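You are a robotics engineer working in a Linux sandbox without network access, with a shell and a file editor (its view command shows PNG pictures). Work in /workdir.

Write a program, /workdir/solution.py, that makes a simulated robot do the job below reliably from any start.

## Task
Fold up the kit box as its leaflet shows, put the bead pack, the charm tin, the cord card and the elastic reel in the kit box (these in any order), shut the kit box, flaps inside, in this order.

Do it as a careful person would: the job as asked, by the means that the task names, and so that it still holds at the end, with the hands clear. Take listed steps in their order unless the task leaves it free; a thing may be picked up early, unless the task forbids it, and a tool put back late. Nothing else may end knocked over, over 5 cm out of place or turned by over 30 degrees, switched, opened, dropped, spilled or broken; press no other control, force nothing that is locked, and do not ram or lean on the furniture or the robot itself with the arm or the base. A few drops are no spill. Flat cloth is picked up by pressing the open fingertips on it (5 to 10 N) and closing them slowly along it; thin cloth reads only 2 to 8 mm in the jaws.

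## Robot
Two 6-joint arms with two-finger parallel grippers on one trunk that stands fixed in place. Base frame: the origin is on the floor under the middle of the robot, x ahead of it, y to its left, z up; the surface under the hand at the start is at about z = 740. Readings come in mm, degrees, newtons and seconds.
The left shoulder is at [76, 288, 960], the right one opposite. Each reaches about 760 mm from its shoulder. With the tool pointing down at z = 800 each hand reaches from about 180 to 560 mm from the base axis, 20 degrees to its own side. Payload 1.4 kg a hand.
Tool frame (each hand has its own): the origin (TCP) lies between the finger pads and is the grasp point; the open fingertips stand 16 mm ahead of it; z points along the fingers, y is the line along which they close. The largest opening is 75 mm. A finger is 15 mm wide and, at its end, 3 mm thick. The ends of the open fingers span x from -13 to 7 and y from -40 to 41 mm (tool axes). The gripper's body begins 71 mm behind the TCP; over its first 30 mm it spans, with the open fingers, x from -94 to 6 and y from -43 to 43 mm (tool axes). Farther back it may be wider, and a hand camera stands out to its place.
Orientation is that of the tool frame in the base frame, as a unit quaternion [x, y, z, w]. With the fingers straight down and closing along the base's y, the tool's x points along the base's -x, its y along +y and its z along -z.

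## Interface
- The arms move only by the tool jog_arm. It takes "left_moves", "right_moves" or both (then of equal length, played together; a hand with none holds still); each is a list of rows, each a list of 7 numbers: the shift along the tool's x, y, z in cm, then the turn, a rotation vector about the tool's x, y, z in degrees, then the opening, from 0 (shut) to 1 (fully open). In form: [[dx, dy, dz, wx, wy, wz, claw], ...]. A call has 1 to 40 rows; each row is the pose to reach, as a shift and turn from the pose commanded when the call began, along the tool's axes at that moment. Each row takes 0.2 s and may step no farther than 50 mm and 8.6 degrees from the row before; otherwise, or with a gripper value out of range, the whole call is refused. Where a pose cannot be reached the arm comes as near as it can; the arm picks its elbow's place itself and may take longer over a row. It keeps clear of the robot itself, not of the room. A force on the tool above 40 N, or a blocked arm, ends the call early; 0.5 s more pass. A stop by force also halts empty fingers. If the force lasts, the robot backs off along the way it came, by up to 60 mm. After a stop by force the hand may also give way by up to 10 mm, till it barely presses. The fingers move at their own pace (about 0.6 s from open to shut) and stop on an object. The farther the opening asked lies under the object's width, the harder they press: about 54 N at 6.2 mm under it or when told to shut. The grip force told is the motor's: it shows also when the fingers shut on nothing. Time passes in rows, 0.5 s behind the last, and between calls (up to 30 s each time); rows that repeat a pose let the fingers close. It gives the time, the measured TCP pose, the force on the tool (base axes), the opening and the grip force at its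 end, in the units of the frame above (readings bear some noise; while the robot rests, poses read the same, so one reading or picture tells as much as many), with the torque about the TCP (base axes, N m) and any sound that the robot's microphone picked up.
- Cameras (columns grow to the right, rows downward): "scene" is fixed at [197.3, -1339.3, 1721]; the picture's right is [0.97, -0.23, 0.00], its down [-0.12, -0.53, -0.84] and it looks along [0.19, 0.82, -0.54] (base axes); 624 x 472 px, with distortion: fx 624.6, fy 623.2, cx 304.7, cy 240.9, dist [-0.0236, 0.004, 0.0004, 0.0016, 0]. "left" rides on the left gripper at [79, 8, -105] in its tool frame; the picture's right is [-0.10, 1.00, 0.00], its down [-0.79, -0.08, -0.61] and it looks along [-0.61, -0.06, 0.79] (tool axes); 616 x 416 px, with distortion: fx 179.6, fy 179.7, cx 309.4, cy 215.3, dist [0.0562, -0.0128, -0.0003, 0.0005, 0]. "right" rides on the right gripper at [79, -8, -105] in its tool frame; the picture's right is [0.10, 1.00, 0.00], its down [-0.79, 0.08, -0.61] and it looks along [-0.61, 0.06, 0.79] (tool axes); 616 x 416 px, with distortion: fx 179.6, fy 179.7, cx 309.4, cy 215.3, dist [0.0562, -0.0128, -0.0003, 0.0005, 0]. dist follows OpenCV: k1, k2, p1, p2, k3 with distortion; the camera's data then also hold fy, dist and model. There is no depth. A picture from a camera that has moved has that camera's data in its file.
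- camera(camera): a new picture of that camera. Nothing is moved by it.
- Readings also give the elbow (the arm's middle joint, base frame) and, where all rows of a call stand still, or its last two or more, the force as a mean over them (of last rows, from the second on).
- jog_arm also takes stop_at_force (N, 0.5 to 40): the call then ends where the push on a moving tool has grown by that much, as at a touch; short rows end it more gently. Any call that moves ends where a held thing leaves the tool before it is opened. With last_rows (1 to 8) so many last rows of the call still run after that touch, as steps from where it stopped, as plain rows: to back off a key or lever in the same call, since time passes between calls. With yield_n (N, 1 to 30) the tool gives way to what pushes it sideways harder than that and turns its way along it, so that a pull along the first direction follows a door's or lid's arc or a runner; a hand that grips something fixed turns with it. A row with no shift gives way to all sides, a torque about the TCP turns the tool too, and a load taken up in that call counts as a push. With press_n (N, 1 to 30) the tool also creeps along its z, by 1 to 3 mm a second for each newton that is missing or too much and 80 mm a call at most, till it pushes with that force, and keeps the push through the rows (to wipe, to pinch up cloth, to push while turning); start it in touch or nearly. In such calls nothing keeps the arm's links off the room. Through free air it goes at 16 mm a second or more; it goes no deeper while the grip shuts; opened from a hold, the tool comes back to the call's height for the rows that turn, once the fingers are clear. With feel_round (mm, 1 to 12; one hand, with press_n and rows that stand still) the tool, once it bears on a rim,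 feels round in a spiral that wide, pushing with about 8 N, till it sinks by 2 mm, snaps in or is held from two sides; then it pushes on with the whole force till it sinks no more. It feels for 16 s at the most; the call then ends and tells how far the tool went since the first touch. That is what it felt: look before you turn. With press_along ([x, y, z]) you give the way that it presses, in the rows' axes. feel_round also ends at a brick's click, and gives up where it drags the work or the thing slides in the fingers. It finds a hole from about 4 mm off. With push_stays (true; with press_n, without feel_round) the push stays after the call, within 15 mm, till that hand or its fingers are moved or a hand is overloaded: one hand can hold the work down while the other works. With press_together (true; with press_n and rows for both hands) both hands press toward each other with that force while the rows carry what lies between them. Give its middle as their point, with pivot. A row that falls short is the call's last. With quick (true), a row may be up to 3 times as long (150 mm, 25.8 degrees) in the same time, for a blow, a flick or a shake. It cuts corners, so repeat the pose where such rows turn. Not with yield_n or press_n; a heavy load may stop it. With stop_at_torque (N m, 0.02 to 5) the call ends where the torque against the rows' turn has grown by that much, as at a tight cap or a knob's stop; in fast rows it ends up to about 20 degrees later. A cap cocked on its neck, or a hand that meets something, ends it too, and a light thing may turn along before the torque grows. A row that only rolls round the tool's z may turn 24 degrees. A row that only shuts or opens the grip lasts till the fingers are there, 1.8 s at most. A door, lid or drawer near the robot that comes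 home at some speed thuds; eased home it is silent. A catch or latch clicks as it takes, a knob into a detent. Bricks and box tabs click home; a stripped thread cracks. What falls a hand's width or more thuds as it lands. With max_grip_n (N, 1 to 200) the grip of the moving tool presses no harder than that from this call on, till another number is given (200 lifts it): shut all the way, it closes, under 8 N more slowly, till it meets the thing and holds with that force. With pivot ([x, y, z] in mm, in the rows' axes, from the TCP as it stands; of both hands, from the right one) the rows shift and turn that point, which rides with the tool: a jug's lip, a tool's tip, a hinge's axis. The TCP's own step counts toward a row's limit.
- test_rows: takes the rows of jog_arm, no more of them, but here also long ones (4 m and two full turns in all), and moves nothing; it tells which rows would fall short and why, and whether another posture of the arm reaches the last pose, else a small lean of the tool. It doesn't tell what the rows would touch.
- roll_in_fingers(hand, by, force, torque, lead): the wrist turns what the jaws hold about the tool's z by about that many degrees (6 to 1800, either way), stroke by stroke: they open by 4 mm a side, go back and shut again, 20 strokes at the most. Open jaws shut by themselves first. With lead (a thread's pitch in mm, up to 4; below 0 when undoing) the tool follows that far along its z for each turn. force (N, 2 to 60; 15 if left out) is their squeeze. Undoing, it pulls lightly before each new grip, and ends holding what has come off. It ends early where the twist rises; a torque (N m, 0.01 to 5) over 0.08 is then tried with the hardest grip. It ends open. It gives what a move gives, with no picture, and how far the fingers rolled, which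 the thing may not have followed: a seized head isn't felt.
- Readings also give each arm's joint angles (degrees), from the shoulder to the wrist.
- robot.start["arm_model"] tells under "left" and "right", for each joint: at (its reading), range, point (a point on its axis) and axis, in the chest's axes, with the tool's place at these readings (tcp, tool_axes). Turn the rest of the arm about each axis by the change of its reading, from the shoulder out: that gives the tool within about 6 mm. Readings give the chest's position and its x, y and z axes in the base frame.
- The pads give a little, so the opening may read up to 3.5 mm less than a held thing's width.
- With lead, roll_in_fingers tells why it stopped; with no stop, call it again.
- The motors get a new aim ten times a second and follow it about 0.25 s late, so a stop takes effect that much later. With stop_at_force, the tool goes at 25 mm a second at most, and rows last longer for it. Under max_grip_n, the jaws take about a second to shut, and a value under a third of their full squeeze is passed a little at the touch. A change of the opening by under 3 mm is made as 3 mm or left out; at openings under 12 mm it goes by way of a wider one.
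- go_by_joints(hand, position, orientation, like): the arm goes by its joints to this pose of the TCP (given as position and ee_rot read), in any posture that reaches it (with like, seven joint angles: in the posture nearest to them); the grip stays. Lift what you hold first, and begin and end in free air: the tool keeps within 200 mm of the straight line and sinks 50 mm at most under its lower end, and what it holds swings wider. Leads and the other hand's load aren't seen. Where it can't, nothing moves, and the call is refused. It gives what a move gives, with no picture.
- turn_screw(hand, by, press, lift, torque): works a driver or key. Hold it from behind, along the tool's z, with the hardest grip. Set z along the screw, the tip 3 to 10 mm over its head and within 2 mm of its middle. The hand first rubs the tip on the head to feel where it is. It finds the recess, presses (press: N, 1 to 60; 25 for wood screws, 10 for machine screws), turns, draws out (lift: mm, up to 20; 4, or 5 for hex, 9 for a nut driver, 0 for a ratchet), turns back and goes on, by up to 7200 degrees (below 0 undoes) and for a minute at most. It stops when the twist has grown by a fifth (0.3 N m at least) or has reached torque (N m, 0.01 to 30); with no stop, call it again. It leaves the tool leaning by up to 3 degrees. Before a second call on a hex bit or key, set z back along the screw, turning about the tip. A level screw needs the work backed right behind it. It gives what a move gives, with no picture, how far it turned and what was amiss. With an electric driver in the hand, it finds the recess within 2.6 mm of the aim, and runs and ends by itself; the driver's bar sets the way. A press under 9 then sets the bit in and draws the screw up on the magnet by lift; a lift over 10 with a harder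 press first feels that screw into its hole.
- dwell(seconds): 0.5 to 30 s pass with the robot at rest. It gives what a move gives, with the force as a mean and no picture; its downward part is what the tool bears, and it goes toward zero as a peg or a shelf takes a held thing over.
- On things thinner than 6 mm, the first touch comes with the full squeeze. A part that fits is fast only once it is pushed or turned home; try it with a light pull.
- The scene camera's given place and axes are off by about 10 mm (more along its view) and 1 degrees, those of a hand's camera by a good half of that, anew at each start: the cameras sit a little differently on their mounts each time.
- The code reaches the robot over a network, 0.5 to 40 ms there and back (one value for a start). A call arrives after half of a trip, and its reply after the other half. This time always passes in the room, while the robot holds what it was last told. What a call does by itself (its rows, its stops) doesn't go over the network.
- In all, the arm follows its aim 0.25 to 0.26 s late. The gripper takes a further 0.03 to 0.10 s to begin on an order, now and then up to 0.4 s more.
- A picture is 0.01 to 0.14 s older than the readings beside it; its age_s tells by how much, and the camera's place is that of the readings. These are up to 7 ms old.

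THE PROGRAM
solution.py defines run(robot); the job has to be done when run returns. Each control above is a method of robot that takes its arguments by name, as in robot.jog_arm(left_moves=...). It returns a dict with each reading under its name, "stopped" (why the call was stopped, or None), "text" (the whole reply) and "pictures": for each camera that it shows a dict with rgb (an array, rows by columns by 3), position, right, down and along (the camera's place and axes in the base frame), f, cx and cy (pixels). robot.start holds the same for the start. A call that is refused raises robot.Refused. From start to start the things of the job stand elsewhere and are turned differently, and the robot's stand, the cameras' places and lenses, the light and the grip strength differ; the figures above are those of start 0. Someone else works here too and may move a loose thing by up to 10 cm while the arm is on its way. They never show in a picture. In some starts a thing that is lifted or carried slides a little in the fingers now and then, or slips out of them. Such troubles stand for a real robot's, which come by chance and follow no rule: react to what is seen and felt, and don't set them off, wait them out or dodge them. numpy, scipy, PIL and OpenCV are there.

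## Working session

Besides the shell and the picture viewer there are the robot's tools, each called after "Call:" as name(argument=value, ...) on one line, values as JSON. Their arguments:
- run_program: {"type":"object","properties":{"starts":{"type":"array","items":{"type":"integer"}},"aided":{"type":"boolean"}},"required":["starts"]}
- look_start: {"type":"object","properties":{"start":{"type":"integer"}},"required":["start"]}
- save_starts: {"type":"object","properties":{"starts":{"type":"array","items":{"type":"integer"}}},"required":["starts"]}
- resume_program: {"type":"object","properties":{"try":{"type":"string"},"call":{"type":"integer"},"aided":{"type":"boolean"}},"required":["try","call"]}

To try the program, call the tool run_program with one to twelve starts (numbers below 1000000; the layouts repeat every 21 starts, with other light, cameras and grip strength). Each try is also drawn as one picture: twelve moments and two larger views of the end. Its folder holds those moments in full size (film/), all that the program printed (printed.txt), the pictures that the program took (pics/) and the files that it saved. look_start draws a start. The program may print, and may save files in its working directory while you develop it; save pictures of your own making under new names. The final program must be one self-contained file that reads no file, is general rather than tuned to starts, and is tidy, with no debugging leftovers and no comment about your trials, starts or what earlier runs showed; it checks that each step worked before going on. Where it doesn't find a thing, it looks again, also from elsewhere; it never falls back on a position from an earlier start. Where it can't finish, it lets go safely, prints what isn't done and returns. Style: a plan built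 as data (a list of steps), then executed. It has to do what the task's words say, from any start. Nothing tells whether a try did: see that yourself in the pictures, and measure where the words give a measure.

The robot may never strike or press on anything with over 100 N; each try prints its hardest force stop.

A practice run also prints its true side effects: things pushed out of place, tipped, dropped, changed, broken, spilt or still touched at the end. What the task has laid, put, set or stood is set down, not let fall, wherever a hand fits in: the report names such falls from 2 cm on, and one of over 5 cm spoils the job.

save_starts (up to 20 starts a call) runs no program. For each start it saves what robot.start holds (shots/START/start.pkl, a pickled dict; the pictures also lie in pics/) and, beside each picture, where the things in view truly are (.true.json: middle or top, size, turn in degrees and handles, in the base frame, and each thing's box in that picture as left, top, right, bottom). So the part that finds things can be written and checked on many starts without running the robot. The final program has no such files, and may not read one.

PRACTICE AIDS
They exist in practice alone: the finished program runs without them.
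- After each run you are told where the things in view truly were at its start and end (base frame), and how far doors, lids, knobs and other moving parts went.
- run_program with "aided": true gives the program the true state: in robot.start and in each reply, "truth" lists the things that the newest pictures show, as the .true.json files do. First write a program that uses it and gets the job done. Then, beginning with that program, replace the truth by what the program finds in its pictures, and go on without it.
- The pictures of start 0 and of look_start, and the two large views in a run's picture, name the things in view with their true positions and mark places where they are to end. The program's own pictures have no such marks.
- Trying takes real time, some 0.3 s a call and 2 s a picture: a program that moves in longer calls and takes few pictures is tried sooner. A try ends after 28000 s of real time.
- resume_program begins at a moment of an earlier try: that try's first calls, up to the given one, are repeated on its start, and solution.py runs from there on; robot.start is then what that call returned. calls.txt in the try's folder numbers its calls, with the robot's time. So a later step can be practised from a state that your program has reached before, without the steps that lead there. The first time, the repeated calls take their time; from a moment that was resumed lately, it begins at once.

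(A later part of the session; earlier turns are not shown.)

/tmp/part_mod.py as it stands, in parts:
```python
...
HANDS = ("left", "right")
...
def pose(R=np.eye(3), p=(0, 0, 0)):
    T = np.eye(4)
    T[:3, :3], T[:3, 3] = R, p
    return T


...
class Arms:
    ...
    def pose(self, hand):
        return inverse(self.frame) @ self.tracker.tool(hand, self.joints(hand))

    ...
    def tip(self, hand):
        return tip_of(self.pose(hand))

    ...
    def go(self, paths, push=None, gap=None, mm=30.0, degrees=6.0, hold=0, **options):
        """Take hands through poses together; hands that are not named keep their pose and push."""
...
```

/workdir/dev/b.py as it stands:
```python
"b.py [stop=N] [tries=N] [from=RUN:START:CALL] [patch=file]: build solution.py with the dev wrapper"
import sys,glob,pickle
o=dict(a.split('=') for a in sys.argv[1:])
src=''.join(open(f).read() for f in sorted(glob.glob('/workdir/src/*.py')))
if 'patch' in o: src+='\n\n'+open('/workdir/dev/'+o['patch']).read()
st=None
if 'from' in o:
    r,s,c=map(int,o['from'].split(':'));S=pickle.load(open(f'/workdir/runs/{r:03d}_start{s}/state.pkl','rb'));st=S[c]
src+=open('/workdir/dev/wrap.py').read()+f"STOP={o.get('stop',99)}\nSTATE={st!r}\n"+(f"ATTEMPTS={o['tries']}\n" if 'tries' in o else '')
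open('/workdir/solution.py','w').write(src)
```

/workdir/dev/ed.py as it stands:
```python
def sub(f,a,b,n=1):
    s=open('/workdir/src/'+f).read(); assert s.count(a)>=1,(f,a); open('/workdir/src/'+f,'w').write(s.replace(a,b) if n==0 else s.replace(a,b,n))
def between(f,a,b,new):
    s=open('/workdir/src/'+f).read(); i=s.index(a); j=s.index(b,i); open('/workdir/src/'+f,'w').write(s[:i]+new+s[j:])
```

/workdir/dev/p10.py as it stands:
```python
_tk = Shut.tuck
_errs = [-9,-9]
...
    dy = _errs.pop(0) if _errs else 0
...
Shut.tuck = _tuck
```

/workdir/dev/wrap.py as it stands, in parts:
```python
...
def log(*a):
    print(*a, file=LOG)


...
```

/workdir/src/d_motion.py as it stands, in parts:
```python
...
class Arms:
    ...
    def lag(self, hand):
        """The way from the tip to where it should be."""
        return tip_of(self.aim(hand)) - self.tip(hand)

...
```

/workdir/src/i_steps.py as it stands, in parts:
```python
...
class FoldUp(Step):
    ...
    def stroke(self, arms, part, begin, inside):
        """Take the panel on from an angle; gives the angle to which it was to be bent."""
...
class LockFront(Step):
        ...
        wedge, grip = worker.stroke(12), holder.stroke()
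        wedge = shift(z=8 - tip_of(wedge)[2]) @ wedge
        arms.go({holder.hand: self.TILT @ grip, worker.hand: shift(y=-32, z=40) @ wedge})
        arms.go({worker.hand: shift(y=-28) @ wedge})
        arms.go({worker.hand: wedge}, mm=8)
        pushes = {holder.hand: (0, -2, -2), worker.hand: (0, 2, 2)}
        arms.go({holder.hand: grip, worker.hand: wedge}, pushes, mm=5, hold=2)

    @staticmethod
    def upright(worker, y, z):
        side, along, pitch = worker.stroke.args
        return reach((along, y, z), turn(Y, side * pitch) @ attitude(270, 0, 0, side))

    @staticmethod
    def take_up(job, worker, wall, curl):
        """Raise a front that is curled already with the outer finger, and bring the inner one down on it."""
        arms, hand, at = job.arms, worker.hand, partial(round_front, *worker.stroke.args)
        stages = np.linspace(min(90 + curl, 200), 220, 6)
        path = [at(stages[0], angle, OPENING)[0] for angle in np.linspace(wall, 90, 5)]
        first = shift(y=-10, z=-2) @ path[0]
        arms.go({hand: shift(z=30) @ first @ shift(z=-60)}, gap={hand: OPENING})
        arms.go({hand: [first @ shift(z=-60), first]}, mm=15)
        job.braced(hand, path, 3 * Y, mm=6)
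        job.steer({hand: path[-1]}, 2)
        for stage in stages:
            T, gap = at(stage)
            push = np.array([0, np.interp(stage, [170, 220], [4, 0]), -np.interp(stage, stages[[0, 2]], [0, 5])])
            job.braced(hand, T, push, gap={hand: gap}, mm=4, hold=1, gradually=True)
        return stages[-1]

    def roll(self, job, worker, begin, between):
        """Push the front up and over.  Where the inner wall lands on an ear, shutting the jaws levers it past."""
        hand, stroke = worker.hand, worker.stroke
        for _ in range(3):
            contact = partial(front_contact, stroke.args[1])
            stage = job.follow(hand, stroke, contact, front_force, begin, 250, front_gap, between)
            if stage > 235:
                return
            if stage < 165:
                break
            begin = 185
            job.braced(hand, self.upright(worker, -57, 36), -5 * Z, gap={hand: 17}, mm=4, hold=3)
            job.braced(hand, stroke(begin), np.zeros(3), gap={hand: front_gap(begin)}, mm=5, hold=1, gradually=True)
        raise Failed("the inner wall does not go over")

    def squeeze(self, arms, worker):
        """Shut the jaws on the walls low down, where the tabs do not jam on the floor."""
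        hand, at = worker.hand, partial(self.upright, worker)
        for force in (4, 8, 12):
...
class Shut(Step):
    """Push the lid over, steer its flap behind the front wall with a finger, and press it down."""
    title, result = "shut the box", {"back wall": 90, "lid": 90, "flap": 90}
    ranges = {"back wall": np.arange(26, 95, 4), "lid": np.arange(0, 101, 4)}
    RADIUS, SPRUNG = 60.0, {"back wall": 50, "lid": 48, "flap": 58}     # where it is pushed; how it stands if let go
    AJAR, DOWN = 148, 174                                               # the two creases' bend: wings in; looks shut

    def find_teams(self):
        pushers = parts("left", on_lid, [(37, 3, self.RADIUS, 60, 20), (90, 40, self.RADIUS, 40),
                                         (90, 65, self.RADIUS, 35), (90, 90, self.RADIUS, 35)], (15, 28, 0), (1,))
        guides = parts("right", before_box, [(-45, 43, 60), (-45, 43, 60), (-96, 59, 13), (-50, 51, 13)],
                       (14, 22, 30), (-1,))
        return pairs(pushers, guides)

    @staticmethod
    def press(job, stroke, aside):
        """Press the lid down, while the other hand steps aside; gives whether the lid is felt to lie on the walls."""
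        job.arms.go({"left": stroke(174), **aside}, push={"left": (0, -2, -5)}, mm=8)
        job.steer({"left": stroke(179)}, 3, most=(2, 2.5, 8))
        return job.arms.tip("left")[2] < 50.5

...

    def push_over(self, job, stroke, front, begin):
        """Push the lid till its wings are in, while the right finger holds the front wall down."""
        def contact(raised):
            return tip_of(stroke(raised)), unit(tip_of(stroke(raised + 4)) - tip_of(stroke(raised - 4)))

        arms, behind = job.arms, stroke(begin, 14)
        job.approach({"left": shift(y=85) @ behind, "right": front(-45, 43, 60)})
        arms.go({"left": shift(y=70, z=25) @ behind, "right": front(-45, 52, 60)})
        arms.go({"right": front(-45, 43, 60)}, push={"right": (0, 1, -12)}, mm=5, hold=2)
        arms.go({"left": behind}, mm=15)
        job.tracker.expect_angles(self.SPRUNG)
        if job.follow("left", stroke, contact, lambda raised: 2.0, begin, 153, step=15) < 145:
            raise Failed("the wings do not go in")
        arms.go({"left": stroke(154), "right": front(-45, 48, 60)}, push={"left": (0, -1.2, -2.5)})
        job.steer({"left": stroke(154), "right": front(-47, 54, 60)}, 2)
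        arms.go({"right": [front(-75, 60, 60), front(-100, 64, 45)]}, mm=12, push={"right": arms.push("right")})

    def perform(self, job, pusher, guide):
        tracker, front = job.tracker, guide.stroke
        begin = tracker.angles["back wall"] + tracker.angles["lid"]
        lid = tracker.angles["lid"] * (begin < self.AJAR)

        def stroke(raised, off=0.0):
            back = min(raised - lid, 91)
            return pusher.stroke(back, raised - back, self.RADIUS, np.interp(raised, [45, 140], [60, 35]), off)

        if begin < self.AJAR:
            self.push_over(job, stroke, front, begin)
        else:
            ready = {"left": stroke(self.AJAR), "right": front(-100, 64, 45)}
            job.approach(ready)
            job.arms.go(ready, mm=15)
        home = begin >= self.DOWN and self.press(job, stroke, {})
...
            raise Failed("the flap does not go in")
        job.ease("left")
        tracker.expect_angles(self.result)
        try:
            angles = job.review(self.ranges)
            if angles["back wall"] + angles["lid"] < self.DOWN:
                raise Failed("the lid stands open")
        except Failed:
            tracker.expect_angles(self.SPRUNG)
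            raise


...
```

```bash
cd /workdir
cat > /tmp/ed1.py <<'EOF'
import sys; sys.path.insert(0,'dev')
from ed import *
between('i_steps.py','''    @staticmethod
    def lower(''','    def push_over(self','''    @staticmethod
    def sweep(job, stroke, front, more):
        """Turn the flap in till it hangs down, letting the lid up meanwhile so that the flap clears the wall."""
        arms, steer = job.arms, partial(job.steer, most=(4, 7, 9))
        arms.go({"left": stroke(157 - more)}, push={"left": (0, -1, -2)}, mm=5)
        arms.go({"right": front(-98, 59, 13)}, mm=12)
        steer({"left": stroke(158 - more), "right": front(-94, 59, 13)}, 2)
        for raised, y, z, force in ((158, -78, 59, 0), (157, -72, 57, 0.4), (155, -66, 56, 0.6), (153, -59, 55, 0.6),
                                    (152, -52, 54, 0.5)):
            steer({"left": stroke(raised - more), "right": front(y + more, z, 13)},
                  ahead={"left": -0.5 * force * Y, "right": force * Y})
        for _ in range(5):
            steer({"left": stroke(152 - more), "right": front(more - 46, 53, 13)})
            if arms.tip("right")[1] > more - 49:
                break

    def tuck(self, job, stroke, front, more):
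        """Slide the flap down the right finger, which goes `more` mm deeper; gives whether the lid went home."""
        arms = job.arms
        self.sweep(job, stroke, front, more)
        for raised, y in ((157, -47), (162, -48), (166, -49), (169, -49), (171, -49), (171, -49), (171, -49)):
            job.steer({"left": stroke(raised), "right": front(y + more, 53, 13)}, most=(4, 7, 9))
            if arms.tip("right")[1] < more - 60:
                break
            if arms.tip("left")[2] < 62.5:
                if self.press(job, stroke, {"right": front(-80, 56, 13)}):
                    return True
                break
        arms.go({hand: arms.pose(hand) for hand in HANDS}, push={"left": (0, -1, -2)})
        arms.go({"left": stroke(self.AJAR), "right": front(-98, 59, 13)}, push={"left": (0, -1, -2)}, mm=8)
        return False

''')
sub('i_steps.py','any(self.tuck(job, stroke, front) for _ in range(2))','any(self.tuck(job, stroke, front, more) for more in (0, 4))')
EOF
python3 /tmp/ed1.py && cat > dev/p9.py <<'EOF'
_tk = Shut.tuck
_errs = ERRS
def _tuck(self, job, stroke, front, more):
    dy = _errs.pop(0) if _errs else 0
    return _tk(self, job, stroke, lambda y, z, lean: front(y + dy, z, lean), more)
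Shut.tuck = _tuck
EOF
sed 's/ERRS/[-9,-9]/' dev/p9.py > dev/p10.py; python3 dev/b.py from=87:309:516 patch=p10.py tries=2
```

```text
(no output)
```

Call:
resume_program(try="087_start309", call=516, aided=true)

```text
start 309: the program ran to its end; ended at 983 s after 118 calls; force stops 0; side effects: none; picture: runs/091_start309/film.png
truly, at the start (base frame, mm): kit box middle [427.0, 132.0, 741.0], turned 17.0 degrees; bead pack middle [628.0, -192.0, 754.0], turned 95.0 degrees; kit box inside top [427.0, 133.0, 743.0], turned 17.0 degrees; charm tin middle [558.0, -198.0, 754.0], turned 95.0 degrees; cord card middle [484.0, -205.0, 754.0], turned 95.0 degrees; elastic reel middle [409.0, -211.0, 754.0], turned 95.0 degrees; kit box left side middle [314.0, 97.0, 741.0], turned to 0.0 degrees (shut 90.0, open 0.0); beige goods board middle [519.0, -202.0, 743.0], turned 95.0 degrees; kit box left back ear middle [290.0, 178.0, 741.0], turned to 0.0 degrees (shut 90.0, open 0.0); kit box left front ear middle [340.0, 13.0, 741.0], turned to -0.0 degrees (shut 90.0, open 0.0); kit box left lid wing middle [274.0, 262.0, 741.0], turned to 0.0 degrees (shut 90.0, open 0.0); kit box back wall middle [402.0, 214.0, 741.0], turned to -0.0 degrees (shut 90.0, open 0.0); kit box front wall middle [453.0, 50.0, 741.0], turned to -0.0 degrees (shut 90.0, open 0.0); kit box wall top middle [460.0, 26.0, 741.0], turned to -0.0 degrees (shut 90.0, open 0.0); kit box inner wall middle [467.0, 3.0, 741.0], turned to -0.0 degrees (shut 90.0, open 0.0); kit box lid middle [378.0, 291.0, 741.0], turned to -0.0 degrees (shut 90.0, open 0.0)
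truly, at the end (base frame, mm): kit box middle [509.0, -11.0, 741.0], turned -17.0 degrees; bead pack middle [462.0, -16.0, 751.0], turned 162.0 degrees; kit box inside top [510.0, -10.0, 743.0], turned -17.0 degrees; charm tin middle [479.0, 25.0, 751.0], turned 79.0 degrees; cord card middle [531.0, -43.0, 751.0], turned -16.0 degrees; elastic reel middle [559.0, 2.0, 751.0], turned 80.0 degrees; kit box lid flap middle [527.0, 46.0, 901.0], turned to 48.5 degrees (shut 90.0, open 0.0); kit box lid middle [534.0, 67.0, 834.0], turned to 47.1 degrees (shut 90.0, open 0.0); kit box left lid wing middle [443.0, 79.0, 834.0], turned to 98.1 degrees (shut 90.0, open 0.0); kit box right lid wing middle [616.0, 25.0, 834.0], turned to 95.2 degrees (shut 90.0, open 0.0); kit box wall top middle [491.0, -70.0, 785.0], turned to 86.2 degrees (shut 90.0, open 0.0); kit box front wall middle [490.0, -73.0, 763.0], turned to 89.3 degrees (shut 90.0, open 0.0); kit box inner wall middle [492.0, -66.0, 764.0], turned to 92.9 degrees (shut 90.0, open 0.0); kit box back wall middle [532.0, 63.0, 758.0], turned to 51.2 degrees (shut 90.0, open 0.0); kit box left back ear middle [458.0, 68.0, 763.0], turned to 89.2 degrees (shut 90.0, open 0.0); kit box right back ear middle [597.0, 26.0, 763.0], turned to 88.0 degrees (shut 90.0, open 0.0)
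truly, parts that move: kit box left side turns from 90 (shut) to 0 (open) degrees: 0 at the start, 0 to 89.3 on the way, 89.3 at the end; kit box left back ear turns from 90 (shut) to 0 (open) degrees: 0 at the start, 0 to 90.9 on the way, 89.2 at the end; kit box left front ear turns from 90 (shut) to 0 (open) degrees: -0 at the start, -0 to -0 on the way, -0 at the end; kit box left lid wing turns from 90 (shut) to 0 (open) degrees: 0 at the start, 0 to 98.8 on the way, 98.1 at the end; kit box back wall turns from 90 (shut) to 0 (open) degrees: -0 at the start, -0 to 90.6 on the way, 51.2 at the end; kit box front wall turns from 90 (shut) to 0 (open) degrees: -0 at the start, -0 to 90.7 on the way, 89.3 at the end; kit box wall top turns from 90 (shut) to 0 (open) degrees: -0 at the start, -0 to 86.2 on the way, 86.2 at the end; kit box inner wall turns from 90 (shut) to 0 (open) degrees: -0 at the start, -0 to 97.7 on the way, 92.9 at the end
shut the box: the flap does not go in
shut the box: the flap does not go in
Giving up: 2 tries did not do it. Not done: shut the box.
```

```bash
cd /workdir && sed -n '/^541/,$p' runs/091_start309/log.txt | sed -E 's/MOVED +[a-z ]+\([-0-9,]+\) ?//g; s/e\([-0-9,]+\)//g' | cut -c1-130 | head -110
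```

```text
541 sweep/steer L(-1,8,66)F(0,-1,-1) R(0,-79,56)F(0,0,0)
542 sweep/steer L(-1,8,68)F(0,-1,-0) R(0,-74,55)F(0,1,0) lid=70 flap=58
543 sweep/steer L(1,7,76)F(0,-1,0) R(0,-67,55)F(0,1,0) bw=88 lid=67 flap=67
544 sweep/steer L(1,8,77)F(0,-1,-0) R(0,-62,54)F(0,2,0) bw=86 flap=75
545 sweep/steer L(2,13,77)F(0,0,-1) R(0,-55,53)F(0,2,0) lbe=89 bw=84 lid=70 flap=82
546 sweep/steer L(2,12,77)F(0,-1,-1) R(0,-55,53)F(0,2,0)
547 sweep/steer L(2,12,78)F(0,-1,-2) R(0,-55,53)F(0,2,0)
548 sweep/steer L(2,11,78)F(0,-1,-2) R(0,-55,53)F(0,2,0)
549 sweep/steer L(2,11,77)F(0,-1,-3) R(0,-55,53)F(0,2,0)
550 tuck/steer L(2,11,77)F(0,-1,-3) R(0,-56,53)F(0,2,0)
551 tuck/steer L(2,8,73)F(0,-1,-4) R(0,-64,46)F(0,2,1) lid=74 flap=70
552 _tuck/tuck L(2,8,73)F(0,-1,-2) R(-5,-73,39) bw=85 flap=61
553 _tuck/tuck L(0,11,75)F(0,-1,-2) R(-2,-107,57) lid=70
554 tuck/sweep L(-1,8,73)F(0,-1,-2) bw=87
555 tuck/sweep L(-1,8,73)F(0,-1,-2) R(-1,-107,57)
556 sweep/steer L(-1,7,70)F(0,-1,-2) R(1,-102,60)F(0,0,0) lid=73
557 sweep/steer L(-1,8,69)F(0,0,-2) R(1,-103,60)F(0,0,0)
558 sweep/steer L(0,10,69)F(0,0,-1) R(-1,-86,57)F(0,0,-0)
559 sweep/steer L(0,9,69)F(0,0,-1) R(2,-75,59)F(0,1,0)
560 sweep/steer L(1,9,73)F(0,0,-0) R(1,-69,57)F(0,1,-0) lid=70 flap=62
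561 sweep/steer L(2,11,76)F(0,0,0) R(0,-63,55)F(0,1,-0) flap=69
562 sweep/steer L(3,13,79)F(0,0,0) R(0,-56,52)F(0,2,-0) bw=84 flap=77
563 sweep/steer L(4,14,81)F(0,0,-0) R(1,-51,53)F(0,2,0) flap=83 box(1,3,0;0;t0)
564 sweep/steer L(3,13,81)F(0,0,-1) R(1,-51,53)F(0,2,0) box(1,3,0;0;t0)
565 sweep/steer L(4,13,81)F(0,0,-1) R(1,-51,53)F(0,1,0) box(1,3,0;0;t0)
566 sweep/steer L(3,13,81)F(-1,0,-2) R(0,-51,53)F(0,1,-0) box(1,3,0;0;t0)
567 sweep/steer L(3,13,81)F(-1,0,-2) R(0,-51,53)F(0,1,-0) box(1,3,0;0;t0)
568 tuck/steer L(3,10,77)F(-1,0,-3) R(0,-56,49)F(0,1,-0) flap=75 box(1,3,0;0;t0)
569 _tuck/tuck L(2,9,78)F(0,-1,-2) R(0,-59,47) lid=71 flap=71 box(1,3,0;0;t0)
570 _tuck/tuck L(0,12,78)F(0,-1,-2) R(0,-107,58) bw=85 lid=69 flap=61 box(1,3,0;0;t0)
   FAILED the flap does not go in
571 let_go L(0,13,78) R(1,-106,58) box(1,3,0;0;t0)
572 let_go/rise L(1,16,215) R(2,-106,222) bw=51 lid=42 rbe=88 box(2,-13,0;-1;t0)
573 let_go/get_in_st box(2,-13,0;-1;t0)
574 let_go/get_in_st box(2,-13,0;-1;t0)
575 review/rise L(-1,17,222) box(2,-13,0;-1;t0)
   look@577 ok n2 fit59,62 plac off(-1,-3,0;-0.3)
   scanned bw=46(51) lid=48(42)
   team@577 [('l', [28, 1]), ('r', [22, -1])] margin 9
578 approach/rise L(-5,29,219)
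579 approach/travel L(0,190,222) R(-2,-44,221)
   look@581 ok n2 fit32,38 plac off(-1,4,0;0.5)
582 p2257/push_over L(-1,176,119) R(-2,-47,50)
583 p2257/push_over R(-4,-44,45)F(0,1,-10) wt=86 iw=93
584 p2257/push_over L(-2,105,91) R(-4,-44,45)F(0,1,-10)
585 push_over/follow L(-3,58,98)F(0,-2,0) R(-4,-44,45)F(0,1,-10) bw=67 lid=47
586 push_over/follow L(-1,36,89)F(0,-1,-0) R(-3,-45,45)F(0,0,-9) bw=79 lid=53
587 push_over/follow L(-3,17,79)F(0,-1,-1) R(-3,-45,45)F(0,0,-9) bw=88 lid=58
588 push_over/follow L(-3,11,74)F(0,-1,-1) R(-3,-45,45)F(0,0,-9) bw=90 lid=63 rbe=90
589 p2257/push_over L(-3,10,71)F(0,-1,-2) R(-4,-45,44) lid=67
590 push_over/steer L(-3,9,71)F(0,-1,-2) R(-3,-49,47)F(0,0,0) flap=53
591 push_over/steer L(-2,10,72)F(0,-1,-2) R(-2,-50,51)F(0,1,1) flap=50
592 p2257/push_over L(-2,9,72)F(0,-1,-2) R(7,-93,76)F(0,1,1) flap=48
593 tuck/sweep L(-3,7,66)F(0,-1,-2) R(7,-93,77)F(0,1,1) lid=72
594 tuck/sweep L(-3,7,66)F(0,-1,-2) R(-1,-99,57)
595 sweep/steer L(-3,7,65)F(0,-1,-1) R(0,-93,59)F(0,0,0)
596 sweep/steer L(-2,7,65)F(0,-1,-1) R(1,-93,60)F(0,0,0)
597 sweep/steer L(-2,8,65)F(0,0,-0) R(0,-81,57)F(0,0,0)
598 sweep/steer L(-1,8,66)F(0,-1,-0) R(0,-75,56)F(0,1,0) flap=54
599 sweep/steer L(2,8,75)F(0,-1,0) R(3,-63,59)F(0,2,1) bw=87 lid=68 flap=69 box(3,1,0;0;t0)
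600 sweep/steer L(3,8,76)F(0,-1,-0) R(3,-59,56)F(0,2,0) flap=76 box(3,1,0;0;t0)
601 sweep/steer L(3,10,76)F(0,-1,-1) R(3,-53,54)F(0,2,-0) bw=84 lid=71 flap=85 box(3,1,0;0;t0)
602 sweep/steer L(3,11,77)F(0,-1,-1) R(1,-46,52)F(0,2,0) flap=93 box(2,3,0;0;t0)
603 tuck/steer L(3,10,76)F(0,-1,-1) R(1,-46,52)F(0,2,0) box(2,3,0;0;t0)
604 tuck/steer L(3,10,75)F(0,-1,-2) R(0,-49,49)F(0,2,0) lid=72 flap=90 box(2,3,0;0;t0)
605 tuck/steer L(3,8,71)F(0,-1,-4) R(-2,-53,45)F(0,2,1) lid=75 flap=85 box(2,3,0;0;t0)
606 tuck/steer L(4,7,68)F(0,-2,-5) R(-2,-53,47)F(0,3,3) lid=78 box(2,3,0;0;t0)
607 tuck/steer L(4,7,69)F(-1,-2,-7) R(3,-46,64)F(0,3,4) box(2,3,0;0;t0)
608 tuck/steer L(4,7,69)F(-1,-3,-9) R(2,-45,64)F(0,3,2) box(2,3,0;0;t0)
609 tuck/steer L(4,7,69)F(-1,-3,-9) R(1,-47,61)F(0,3,-1) box(2,3,0;0;t0)
610 _tuck/tuck L(3,7,68)F(0,-1,-2) R(2,-49,60) box(2,3,0;0;t0)
611 _tuck/tuck L(-3,11,73)F(0,-1,-2) R(0,-99,57) bw=86 lid=73 flap=61 box(2,3,0;0;t0)
612 tuck/sweep L(-3,9,72)F(0,-1,-2) box(2,3,0;0;t0)
613 tuck/sweep L(-3,9,72)F(0,-1,-2) R(0,-100,57) box(2,3,0;0;t0)
614 sweep/steer L(-3,9,70)F(0,-1,-2) R(4,-93,62)F(0,0,0) lid=74 box(2,3,0;0;t0)
615 sweep/steer L(-2,9,70)F(0,0,-2) R(-1,-93,57)F(0,0,-0) box(2,3,0;0;t0)
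616 sweep/steer L(-2,9,70)F(0,0,-1) R(-1,-75,59)F(0,0,0) box(2,3,0;0;t0)
617 sweep/steer L(-1,10,70)F(0,0,-1) R(-1,-65,57)F(0,1,0) box(2,3,0;0;t0)
618 sweep/steer L(1,10,74)F(1,-1,-1) R(-1,-61,55)F(0,1,0) flap=66 box(3,3,0;0;t0)
619 sweep/steer L(3,12,78)F(0,-1,-0) R(0,-55,56)F(0,1,0) bw=84 lid=72 flap=73 box(3,4,0;0;t0)
620 sweep/steer L(4,12,81)F(0,-1,-1) R(0,-49,56)F(0,2,0) flap=80 box(3,6,0;0;t0)
621 sweep/steer L(4,14,81)F(0,-1,-1) R(0,-44,52)F(0,2,-0) flap=84 box(4,10,0;0;t0)
622 tuck/steer L(4,10,77)F(0,-1,-2) R(0,-49,51)F(0,2,-0) flap=76 box(4,10,0;0;t0)
623 tuck/steer L(4,9,77)F(0,-1,-3) R(0,-50,49)F(0,3,0) lid=73 box(4,10,0;0;t0)
624 tuck/steer L(4,9,75)F(0,-1,-5) R(0,-51,47)F(0,3,1) flap=74 box(4,10,0;0;t0)
625 tuck/steer L(5,9,75)F(-1,-2,-7) R(-1,-52,46)F(0,4,2) lid=76 box(4,10,0;0;t0)
626 tuck/steer L(5,8,73)F(-1,-2,-9) R(-1,-53,46)F(0,5,4) box(4,10,0;0;t0)
627 tuck/steer L(5,8,73)F(-1,-3,-9) R(-2,-53,45)F(0,6,5) lid=77 box(4,10,0;0;t0)
628 tuck/steer L(4,7,68)F(-1,-4,-9) R(8,-38,68)F(0,5,5) bw=86 lid=80 flap=69 box(4,10,0;0;t0)
629 _tuck/tuck L(-5,-1,54)F(0,-1,-2) R(13,-39,73) lbe=91 bw=91 lid=85 flap=39 box(-1,3,0;0;t0)
630 _tuck/tuck L(-5,7,70)F(0,-1,-2) R(0,-98,57) bw=85 lid=76 flap=48 box(-1,3,0;0;t0)
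   FAILED the flap does not go in
   FAILED 2 tries did not do it
631 <module>/let_go L(-4,5,71) R(-1,-98,56) box(-1,3,0;0;t0)
632 let_go/rise L(-6,5,220) R(-1,-98,222) lbe=89 bw=51 lid=47 rbe=88 
633 let_go/get_in_st
634 let_go/get_in_st
== end @634 983s real 348s {'LS': 89.3, 'lbe': 89.2, 'lfe': 89.5, 'lw': 98.3, 'bw': 51.2, 'fw': 89.3, 'wt': 86.2, 'iw': 92.9, 'lid
```

```bash
cd /workdir
cat > /tmp/ed1.py <<'EOF'
import sys; sys.path.insert(0,'dev')
from ed import *
between('i_steps.py','''    @staticmethod
    def sweep(''','    def push_over(self','''    @staticmethod
    def sweep(job, stroke, front):
        """Turn the flap in till it hangs down, letting the lid up meanwhile so that the flap clears the wall."""
        arms, steer = job.arms, partial(job.steer, most=(4, 7, 9))
        arms.go({"left": stroke(157)}, push={"left": (0, -1, -2)}, mm=5)
        arms.go({"right": front(-98, 59, 13)}, mm=12)
        steer({"left": stroke(158), "right": front(-94, 59, 13)}, 2)
        for raised, y, z, force in ((158, -78, 59, 0), (157, -72, 57, 0.4), (155, -66, 56, 0.6), (154, -59, 55, 0.6),
                                    (154, -52, 54, 0.5)):
            steer({"left": stroke(raised), "right": front(y, z, 13)},
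                  ahead={"left": -0.5 * force * Y, "right": force * Y})
        for _ in range(5):
            steer({"left": stroke(154), "right": front(-47, 53, 13)})
            if arms.lag("right")[1] < 2.5:
                break

    def tuck(self, job, stroke, front, more):
        """Take the flap down behind the wall with the right finger; gives whether the lid went home.

        With `more`, that finger goes so many mm deeper, and the lid is kept a little higher for the sweep.
        """
        def deeper(y, z, lean):
            return front(y + more, z, lean)

        arms = job.arms
        self.sweep(job, lambda raised: stroke(raised - more / 2), deeper)
        for raised, z, force in ((157, 50, 0.3), (161, 46, 0.3), (165, 44, 0.3), (169, 44, 0), *[(171, 44, 0)] * 3):
            job.steer({"left": stroke(raised), "right": deeper(-47, z, 13)}, most=(4, 7, 9), ahead={"right": force * Y})
            if arms.lag("right")[1] > 12 or arms.tip("left")[2] < 62.5:
                break
        sunk = arms.tip("left")[2] < 62.5
        arms.go({"left": arms.pose("left"), "right": front(-52, 54, 13)}, push={"left": (0, -1, -2 - 2 * sunk)}, mm=5)
        if sunk and self.press(job, stroke, {"right": front(-80, 58, 13)}):
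            return True
        arms.go({"left": stroke(self.AJAR), "right": front(-98, 59, 13)}, push={"left": (0, -1, -2)}, mm=8)
        return False

''')
EOF
python3 /tmp/ed1.py && grep -n "def lag" -A4 src/d_motion.py; sed 's/ERRS/[-9,-9]/' dev/p9.py > dev/p10.py; python3 dev/b.py from=87:309:516 patch=p10.py tries=2
cat > dev/sl.sh <<'EOF'
# sl.sh RUN START: short log of the tucks
grep -E "tuck|sweep|press|FAILED|scanned|== end" runs/$(printf %03d $1)_start$2/log.txt | sed -E 's/MOVED +[a-z ]+\([-0-9,]+\) ?//g; s/e\([-0-9,]+\)//g; s/;[-0-9]+;t0//' | grep -vE "R\([-0-9]+,-(1[0-9][0-9]|9[0-9]|7[0-9]),[0-9]+\)F" | cut -c1-120
EOF
```

```text
68:    def lag(self, hand):
69-        """The way from the tip to where it should be."""
70-        return tip_of(self.aim(hand)) - self.tip(hand)
71-
72-    def push(self, hand):
```

Call:
resume_program(try="087_start309", call=516, aided=true)

```text
start 309: the program ran to its end; ended at 990 s after 127 calls; force stops 0; side effects: none; picture: runs/092_start309/film.png
truly, at the start (base frame, mm): kit box middle [427.0, 132.0, 741.0], turned 17.0 degrees; bead pack middle [628.0, -192.0, 754.0], turned 95.0 degrees; kit box inside top [427.0, 133.0, 743.0], turned 17.0 degrees; charm tin middle [558.0, -198.0, 754.0], turned 95.0 degrees; cord card middle [484.0, -205.0, 754.0], turned 95.0 degrees; elastic reel middle [409.0, -211.0, 754.0], turned 95.0 degrees; kit box left side middle [314.0, 97.0, 741.0], turned to 0.0 degrees (shut 90.0, open 0.0); beige goods board middle [519.0, -202.0, 743.0], turned 95.0 degrees; kit box left back ear middle [290.0, 178.0, 741.0], turned to 0.0 degrees (shut 90.0, open 0.0); kit box left front ear middle [340.0, 13.0, 741.0], turned to -0.0 degrees (shut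 90.0, open 0.0); kit box left lid wing middle [274.0, 262.0, 741.0], turned to 0.0 degrees (shut 90.0, open 0.0); kit box back wall middle [402.0, 214.0, 741.0], turned to -0.0 degrees (shut 90.0, open 0.0); kit box front wall middle [453.0, 50.0, 741.0], turned to -0.0 degrees (shut 90.0, open 0.0); kit box wall top middle [460.0, 26.0, 741.0], turned to -0.0 degrees (shut 90.0, open 0.0); kit box inner wall middle [467.0, 3.0, 741.0], turned to -0.0 degrees (shut 90.0, open 0.0); kit box lid middle [378.0, 291.0, 741.0], turned to -0.0 degrees (shut 90.0, open 0.0)
truly, at the end (base frame, mm): kit box middle [513.0, 13.0, 741.0], turned -19.0 degrees; bead pack middle [464.0, 6.0, 751.0], turned 161.0 degrees; kit box inside top [513.0, 14.0, 743.0], turned -19.0 degrees; charm tin middle [482.0, 47.0, 751.0], turned 77.0 degrees; cord card middle [532.0, -22.0, 751.0], turned -19.0 degrees; elastic reel middle [561.0, 20.0, 751.0], turned 78.0 degrees; kit box lid flap middle [531.0, 64.0, 905.0], turned to 6.3 degrees (shut 90.0, open 0.0); kit box lid middle [538.0, 84.0, 832.0], turned to 53.6 degrees (shut 90.0, open 0.0); kit box left lid wing middle [448.0, 99.0, 831.0], turned to 97.8 degrees (shut 90.0, open 0.0); kit box right lid wing middle [618.0, 39.0, 831.0], turned to 94.9 degrees (shut 90.0, open 0.0); kit box wall top middle [492.0, -45.0, 785.0], turned to 86.8 degrees (shut 90.0, open 0.0); kit box inner wall middle [494.0, -41.0, 764.0], turned to 92.2 degrees (shut 90.0, open 0.0); kit box front wall middle [491.0, -48.0, 763.0], turned to 89.3 degrees (shut 90.0, open 0.0); kit box left side middle [421.0, 45.0, 763.0], turned to 89.3 degrees (shut 90.0, open 0.0); kit box right side middle [604.0, -19.0, 763.0], turned to 89.8 degrees (shut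 90.0, open 0.0); kit box back wall middle [538.0, 86.0, 758.0], turned to 51.4 degrees (shut 90.0, open 0.0)
truly, parts that move: kit box left side turns from 90 (shut) to 0 (open) degrees: 0 at the start, 0 to 89.3 on the way, 89.3 at the end; kit box left back ear turns from 90 (shut) to 0 (open) degrees: 0 at the start, 0 to 90.3 on the way, 88.3 at the end; kit box left front ear turns from 90 (shut) to 0 (open) degrees: -0 at the start, -0 to -0 on the way, -0 at the end; kit box left lid wing turns from 90 (shut) to 0 (open) degrees: 0 at the start, 0 to 98.8 on the way, 97.8 at the end; kit box back wall turns from 90 (shut) to 0 (open) degrees: -0 at the start, -0 to 90.7 on the way, 51.4 at the end; kit box front wall turns from 90 (shut) to 0 (open) degrees: -0 at the start, -0 to 90.7 on the way, 89.3 at the end; kit box wall top turns from 90 (shut) to 0 (open) degrees: -0 at the start, -0 to 86.8 on the way, 86.8 at the end; kit box inner wall turns from 90 (shut) to 0 (open) degrees: -0 at the start, -0 to 97.7 on the way, 92.2 at the end
shut the box: the flap does not go in
shut the box: the flap does not go in
Giving up: 2 tries did not do it. Not done: shut the box.
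```

```bash
cd /workdir && bash dev/sl.sh 92 309 | head -80
```

```text
537 tuck/sweep L(0,8,68)F(0,-1,-2) R(-1,-109,57)
540 sweep/steer L(0,7,66)F(0,-1,-2) R(1,-87,60)F(0,0,0)
543 sweep/steer L(0,8,71)F(0,-1,-0) R(0,-68,55)F(0,1,0) lid=70 flap=71
544 sweep/steer L(0,9,73)F(0,-1,-0) R(0,-62,55)F(0,2,0) bw=87 flap=79
545 sweep/steer L(1,9,75)F(0,0,-0) R(1,-55,53)F(0,2,0) flap=86
546 tuck/steer L(1,9,74)F(0,0,-1) R(1,-54,52)F(0,2,0) bw=85 lid=72
547 tuck/steer L(2,8,70)F(0,0,-1) R(1,-54,45)F(0,2,-0) lbe=89 lid=76
548 tuck/steer L(2,8,71)F(0,-1,-2) R(1,-54,45)F(0,2,0)
549 tuck/steer L(2,8,71)F(0,-1,-3) R(1,-54,44)F(0,2,-0) flap=88
550 tuck/steer L(3,8,68)F(0,-1,-5) R(1,-54,44)F(0,2,-0) lid=78
551 tuck/steer L(3,7,69)F(0,-2,-7) R(1,-54,45)F(0,1,-0)
552 tuck/steer L(3,7,69)F(-1,-2,-9) R(1,-54,45)F(0,1,-0) flap=90
553 _tuck/tuck L(2,6,68)F(0,-1,-2) R(-3,-62,51) bw=88 lid=76
554 _tuck/tuck L(-1,10,74)F(0,-1,-2) R(0,-109,57) lid=72 flap=61
555 tuck/sweep L(-2,5,71)F(0,-1,-2)
556 tuck/sweep L(-2,5,71)F(0,-1,-2) R(1,-105,59)
559 sweep/steer L(-1,8,68)F(0,0,-1) R(1,-84,58)
561 sweep/steer L(0,10,71)F(0,0,-1) R(1,-68,57)F(0,1,0) lid=73
562 sweep/steer L(1,10,72)F(0,0,-0) R(2,-64,54)F(0,1,0) flap=70
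563 sweep/steer L(3,10,78)F(0,0,-0) R(1,-56,55)F(0,2,0) bw=84 flap=78 box(1,2,0)
564 sweep/steer L(3,10,78)F(0,0,-1) R(1,-54,53)F(0,1,0) flap=81 box(1,3,0)
565 tuck/steer L(2,8,75)F(0,0,-1) R(1,-53,49)F(0,2,0) flap=83 box(2,5,0)
566 tuck/steer L(2,8,73)F(0,0,-2) R(1,-53,44)F(0,2,0) lid=75 box(2,5,0)
567 tuck/steer L(3,8,73)F(0,0,-3) R(1,-53,44)F(0,3,1) box(2,5,0)
568 tuck/steer L(4,8,74)F(0,0,-5) R(1,-53,44)F(0,3,1) box(2,5,0)
569 tuck/steer L(4,8,71)F(0,-1,-7) R(1,-53,44)F(0,3,1) lid=78 flap=84 box(2,5,0)
570 tuck/steer L(4,8,71)F(-1,-2,-9) R(1,-53,44)F(0,3,1) box(2,5,0)
571 tuck/steer L(4,7,71)F(-1,-2,-9) R(1,-53,44)F(0,3,1) bw=86 box(2,5,0)
572 _tuck/tuck L(3,7,70)F(0,-1,-2) R(-1,-65,51) flap=65 box(2,5,0)
573 _tuck/tuck L(-1,11,72)F(0,-1,-2) R(-2,-107,56) lid=74 flap=61 box(2,5,0)
   FAILED the flap does not go in
   scanned bw=50(51) lid=44(44)
597 tuck/sweep L(-1,8,68)F(0,-1,-2) R(-1,-98,59) box(1,3,0)
598 sweep/steer L(-2,7,66)F(0,-1,-2) R(0,-93,60) lid=74 box(1,3,0)
600 sweep/steer L(-2,7,65)F(0,-1,-1) R(-2,-80,57)F(0,0,-0) box(1,3,0)
602 sweep/steer L(-1,8,70)F(0,-1,0) R(2,-64,59)F(0,1,-0) bw=89 flap=61 box(1,3,0)
603 sweep/steer L(-1,6,71)F(0,-1,0) R(1,-56,57)F(0,1,-1) bw=85 lid=77 flap=70 box(1,3,0)
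604 sweep/steer L(0,6,73)F(0,-1,0) R(1,-49,55)F(0,2,-1) box(1,11,0)
605 sweep/steer L(1,8,73)F(0,0,0) R(-2,-46,51)F(0,1,-1) flap=72 box(0,15,0)
606 tuck/steer L(3,8,73)F(0,0,0) R(0,-44,50)F(0,1,-1) box(0,18,0)
607 tuck/steer L(3,8,72)F(0,0,-0) R(-1,-44,46)F(0,1,-1) lid=79 box(0,18,0)
608 tuck/steer L(3,7,70)F(0,0,-1) R(-2,-46,42)F(0,1,-1) flap=69 box(0,18,0)
609 tuck/steer L(4,7,71)F(0,0,-3) R(-2,-46,42)F(0,1,-0) box(0,18,0)
610 tuck/steer L(4,7,71)F(0,0,-4) R(-2,-46,41)F(0,1,0) box(0,18,0)
611 tuck/steer L(5,7,72)F(0,-1,-7) R(-2,-47,42)F(0,1,1) box(0,18,0)
612 tuck/steer L(1,4,57)F(-1,-1,-9) R(3,-45,45)F(0,1,1) bw=91 lid=86 flap=28 box(-3,21,0)
613 _tuck/tuck L(0,4,57)F(0,-1,-4) R(1,-55,53) box(-3,21,0)
614 tuck/press L(1,4,57)F(0,-2,-5) R(-1,-81,58) box(-3,21,0)
615 press/steer L(1,4,57)F(0,-2,-6) box(-3,21,0)
616 press/steer L(1,4,57)F(0,-2,-7) flap=25 box(-3,21,0)
617 press/steer L(2,4,57)F(0,-2,-8) flap=21 box(-3,21,0)
618 _tuck/tuck L(-4,10,71)F(0,-1,-2) R(0,-99,58) bw=88 lid=77 flap=42 box(-3,21,0)
619 tuck/sweep L(-4,7,68)F(0,-1,-2) lid=80 box(-3,21,0)
620 tuck/sweep L(-4,7,68)F(0,-1,-2) R(-1,-96,59) box(-3,21,0)
621 sweep/steer L(-4,7,65)F(0,-1,-2) R(1,-88,60)F(0,0,0) lid=81 box(-3,21,0)
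622 sweep/steer L(-1,8,66)F(0,0,-1) R(1,-89,60)F(0,0,-0) box(-3,21,0)
624 sweep/steer L(2,8,68)F(0,0,0) R(2,-66,59)F(0,1,0) lid=80 box(-3,21,0)
625 sweep/steer L(5,8,78)F(0,0,1) R(-1,-56,58)F(0,1,-0) bw=86 lid=75 box(-3,21,0)
626 sweep/steer L(5,9,79)F(0,0,0) R(0,-51,55)F(0,1,-1) box(-3,21,0)
627 sweep/steer L(5,10,79)F(0,0,-1) R(0,-49,51)F(0,1,-1) flap=49 box(-3,21,0)
628 sweep/steer L(4,11,78)F(0,0,-1) R(-2,-47,48)F(0,1,-0) flap=51 box(-3,22,0)
629 sweep/steer L(4,12,78)F(0,0,-2) R(0,-45,51)F(0,2,1) flap=47 box(-3,25,0)
630 tuck/steer L(5,11,76)F(-1,0,-3) R(0,-45,49)F(0,2,1) lid=78 flap=45 box(-2,27,0)
631 tuck/steer L(4,12,71)F(-1,0,-4) R(0,-46,42)F(0,3,2) lid=81 flap=38 box(-2,30,0)
632 tuck/steer L(3,12,65)F(-1,-1,-4) R(-2,-48,39)F(0,3,2) lid=85 flap=24 box(-3,32,0)
633 tuck/steer L(0,11,53)F(-1,-2,-5) R(-2,-41,41)F(0,4,3) lid=92 flap=-17 box(-3,40,0)
634 _tuck/tuck L(0,11,52)F(0,-1,-4) R(1,-50,54) flap=-13 box(-3,40,0)
635 tuck/press L(0,9,53)F(0,-2,-5) R(0,-80,57) flap=-11 box(-3,39,0)
636 press/steer L(0,0,54)F(0,-3,-5) bw=88 flap=-9 box(-3,31,0)
637 press/steer L(0,0,54)F(0,-2,-6) box(-3,31,0)
638 press/steer L(1,0,54)F(0,-1,-7) box(-3,31,0)
639 _tuck/tuck L(-7,8,69)F(0,-1,-2) R(0,-98,60) bw=86 lid=83 flap=4 box(-3,31,0)
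   FAILED the flap does not go in
   FAILED 2 tries did not do it
== end @643 990s real 331s {'LS': 89.3, 'lbe': 88.3, 'lfe': 89.5, 'lw': 98.4, 'bw': 51.4, 'fw': 89.3, 'wt': 86.8, 'iw': 
```

```bash
cd /workdir
for d in runs/08[1245]_start* runs/087_start*; do [ -f $d/log.txt ] && grep -E "^[0-9]+ (tuck/press|<genexpr>/tuck) L\([-0-9,]+\)e\([-0-9,]+\)F\(0,-2,-5\)" $d/log.txt | head -1 | sed -E 's/^[0-9]+ [^ ]+ L\([-0-9]+,[-0-9]+,([0-9]+)\).*/\1/'; done | sort -n | uniq -c | tr '\n' ';'
```

```text
      1 43;      7 44;      8 45;     14 46;     11 47;      3 48;      1 53;      1 56;
```

```bash
cd /workdir && cat > /tmp/ed1.py <<'EOF'
import sys; sys.path.insert(0,'dev')
from ed import *
between('i_steps.py','''    @staticmethod
    def press(''','    def push_over(self','''    @staticmethod
    def press(job, stroke, aside):
        """Press the lid down, while the other hand steps aside; gives whether the lid is felt to lie on the walls."""
        job.arms.go({"left": stroke(174), **aside}, push={"left": (0, -2, -5)}, mm=8)
        if job.arms.tip("left")[2] < 54.5:
            job.steer({"left": stroke(179)}, 3, most=(2, 2.5, 8))
        return job.arms.tip("left")[2] < 50.5

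    @staticmethod
    def sweep(job, stroke, front):
        """Turn the flap in till it hangs down, letting the lid up meanwhile so that the flap clears the wall."""
        arms, steer = job.arms, partial(job.steer, most=(4, 7, 9))
        arms.go({"right": front(-98, 59, 13)}, mm=12)
        arms.go({"left": stroke(156)}, push={"left": (0, -1, -2)}, mm=5)
        steer({"left": stroke(158), "right": front(-94, 59, 13)}, 2)
        for raised, y, z, force in ((158, -78, 59, 0), (156, -72, 57, 0.4), (153, -66, 55, 0.6), (152, -59, 54, 0.6),
                                    (152, -52, 53, 0.5)):
            steer({"left": stroke(raised), "right": front(y, z, 13)}, ahead={"right": force * Y})
        for _ in range(5):
            steer({"left": stroke(152), "right": front(-46, 53, 13)})
            if arms.lag("right")[1] < 2.5:
                break

    def tuck(self, job, stroke, front):
        """Take the flap down behind the wall with the right finger; gives whether the lid went home."""
        def deeper(y, z, lean):
            return front(y + self.more, z, lean)

        arms = job.arms
        self.sweep(job, lambda raised: stroke(raised - self.more / 2), deeper)
        for raised, z, force in ((156, 50, 0.3), (160, 46, 0.3), (164, 44, 0.3), (168, 44, 0), *[(171, 44, 0)] * 3):
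            job.steer({"left": stroke(raised), "right": deeper(-46, z, 13)}, most=(4, 7, 9), ahead={"right": force * Y})
            if arms.lag("right")[1] > 12 or arms.tip("left")[2] < 62.5:
                break
        sunk = arms.tip("left")[2] < 62.5
        arms.go({"left": arms.pose("left"), "right": front(-52, 54, 13)}, push={"left": (0, -1, -2 - 2 * sunk)}, mm=5)
        if sunk and self.press(job, stroke, {"right": front(-80, 58, 13)}):
            return True
        arms.go({"left": stroke(self.AJAR), "right": front(-98, 59, 13)}, push={"left": (0, -1, -2)}, mm=8)
        return False

''')
sub('i_steps.py','''        if not (home or any(self.tuck(job, stroke, front, more) for more in (0, 4))):
            raise''','''        if not (home or self.tuck(job, stroke, front)):
            self.more = 3
            raise''')
sub('i_steps.py','''# the two creases' bend: wings in; looks shut
''','''# the two creases' bend: wings in; looks shut
    more = 0                                                            # how much deeper the finger goes after a miss
''')
EOF
python3 /tmp/ed1.py && cat > dev/p9.py <<'EOF'
_tk = Shut.tuck
_errs = ERRS
def _tuck(self, job, stroke, front):
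    dy = _errs.pop(0) if _errs else 0
    return _tk(self, job, stroke, lambda y, z, lean: front(y + dy, z, lean))
Shut.tuck = _tuck
EOF
sed 's/ERRS/[-9]/' dev/p9.py > dev/p10.py; python3 dev/b.py from=87:309:516 patch=p10.py tries=3
```

```text
(no output)
```

Call:
resume_program(try="087_start309", call=516, aided=true)

```text
start 309: the program ran to its end; ended at 899 s after 48 calls; force stops 0; side effects: none; picture: runs/093_start309/film.png
truly, at the start (base frame, mm): kit box middle [427.0, 132.0, 741.0], turned 17.0 degrees; bead pack middle [628.0, -192.0, 754.0], turned 95.0 degrees; kit box inside top [427.0, 133.0, 743.0], turned 17.0 degrees; charm tin middle [558.0, -198.0, 754.0], turned 95.0 degrees; cord card middle [484.0, -205.0, 754.0], turned 95.0 degrees; elastic reel middle [409.0, -211.0, 754.0], turned 95.0 degrees; kit box left side middle [314.0, 97.0, 741.0], turned to 0.0 degrees (shut 90.0, open 0.0); beige goods board middle [519.0, -202.0, 743.0], turned 95.0 degrees; kit box left back ear middle [290.0, 178.0, 741.0], turned to 0.0 degrees (shut 90.0, open 0.0); kit box left front ear middle [340.0, 13.0, 741.0], turned to -0.0 degrees (shut 90.0, open 0.0); kit box left lid wing middle [274.0, 262.0, 741.0], turned to 0.0 degrees (shut 90.0, open 0.0); kit box back wall middle [402.0, 214.0, 741.0], turned to -0.0 degrees (shut 90.0, open 0.0); kit box front wall middle [453.0, 50.0, 741.0], turned to -0.0 degrees (shut 90.0, open 0.0); kit box wall top middle [460.0, 26.0, 741.0], turned to -0.0 degrees (shut 90.0, open 0.0); kit box inner wall middle [467.0, 3.0, 741.0], turned to -0.0 degrees (shut 90.0, open 0.0); kit box lid middle [378.0, 291.0, 741.0], turned to -0.0 degrees (shut 90.0, open 0.0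)
truly, at the end (base frame, mm): kit box middle [512.0, 0.0, 741.0], turned -16.0 degrees; kit box inside top [513.0, 2.0, 743.0], turned -16.0 degrees; kit box lid middle [514.0, 7.0, 781.0], turned to 95.9 degrees (shut 90.0, open 0.0); kit box wall top middle [495.0, -58.0, 785.0], turned to 82.6 degrees (shut 90.0, open 0.0); kit box back wall middle [530.0, 63.0, 763.0], turned to 87.3 degrees (shut 90.0, open 0.0); kit box front wall middle [495.0, -61.0, 763.0], turned to 89.4 degrees (shut 90.0, open 0.0); kit box inner wall middle [496.0, -55.0, 764.0], turned to 96.3 degrees (shut 90.0, open 0.0); kit box lid flap middle [498.0, -50.0, 761.0], turned to 83.7 degrees (shut 90.0, open 0.0); kit box left back ear middle [460.0, 79.0, 763.0], turned to 89.4 degrees (shut 90.0, open 0.0); kit box left lid wing middle [427.0, 30.0, 765.0], turned to 98.3 degrees (shut 90.0, open 0.0); kit box left side middle [419.0, 27.0, 763.0], turned to 89.7 degrees (shut 90.0, open 0.0); kit box right side middle [605.0, -26.0, 763.0], turned to 89.8 degrees (shut 90.0, open 0.0); beige goods board middle [521.0, -201.0, 743.0], turned 95.0 degrees; box leaflet middle [838.0, 118.0, 873.0], turned -79.0 degrees
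truly, parts that move: kit box left side turns from 90 (shut) to 0 (open) degrees: 0 at the start, 0 to 89.7 on the way, 89.7 at the end; kit box left back ear turns from 90 (shut) to 0 (open) degrees: 0 at the start, 0 to 90.4 on the way, 89.4 at the end; kit box left front ear turns from 90 (shut) to 0 (open) degrees: -0 at the start, -0 to 89.5 on the way, 89.5 at the end; kit box left lid wing turns from 90 (shut) to 0 (open) degrees: 0 at the start, 0 to 98.8 on the way, 98.3 at the end; kit box back wall turns from 90 (shut) to 0 (open) degrees: -0 at the start, -0 to 90.6 on the way, 87.3 at the end; kit box front wall turns from 90 (shut) to 0 (open) degrees: -0 at the start, -0 to 90.6 on the way, 89.4 at the end; kit box wall top turns from 90 (shut) to 0 (open) degrees: -0 at the start, -0 to 82.6 on the way, 82.6 at the end; kit box inner wall turns from 90 (shut) to 0 (open) degrees: -0 at the start, -0 to 97.7 on the way, 96.3 at the end
```

```bash
cd /workdir && bash dev/sl.sh 93 309 | head -70
```

```text
536 tuck/sweep L(0,10,71)F(0,-1,-2) R(-1,-109,57)
537 tuck/sweep L(0,10,70)F(0,-1,-2) lid=68
540 sweep/steer L(0,8,67)F(0,-1,-2) R(2,-88,60)F(0,0,1)
543 sweep/steer L(0,12,72)F(0,-1,-1) R(-1,-69,52)F(0,1,0) flap=67
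544 sweep/steer L(1,11,75)F(0,-1,-1) R(-1,-63,53)F(0,2,1) bw=88 flap=77 
545 sweep/steer L(1,12,76)F(0,-1,-1) R(0,-57,53)F(0,2,1) flap=86
546 tuck/steer L(2,12,76)F(0,-1,-1) R(1,-55,51)F(0,3,1) bw=86 flap=89
547 tuck/steer L(2,11,73)F(0,-1,-2) R(0,-54,45)F(0,3,0) lid=70 flap=92
548 tuck/steer L(2,11,74)F(0,-2,-3) R(0,-54,43)F(0,3,1)
549 tuck/steer L(3,8,75)F(0,-3,-4) R(0,-54,43)F(0,3,1) bw=90 lid=66 flap=97
550 tuck/steer L(1,6,54)F(0,-3,-7) R(0,-53,43)F(0,3,1) lbe=89 bw=87 lid=90 flap=89
551 _tuck/tuck L(-1,7,49)F(0,-1,-4) R(-1,-61,52) lid=94 flap=85
552 tuck/press L(-2,4,48)F(0,-2,-5) R(-1,-90,55)
553 press/steer L(-2,4,48)F(0,-2,-4)
554 press/steer L(-2,4,48)F(0,-2,-4)
555 press/steer L(-2,4,48)F(0,-2,-5)
   scanned bw=90(87) lid=88(96)
== end @564 899s real 122s {'LS': 89.7, 'lbe': 89.4, 'lfe': 89.5, 'lw': 98.3, 'bw': 87.3, 'fw': 89.4, 'wt': 82.6, 'iw': 
```

```bash
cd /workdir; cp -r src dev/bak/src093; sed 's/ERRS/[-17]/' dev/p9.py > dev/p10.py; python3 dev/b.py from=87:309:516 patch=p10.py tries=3
```

```text
(no output)
```

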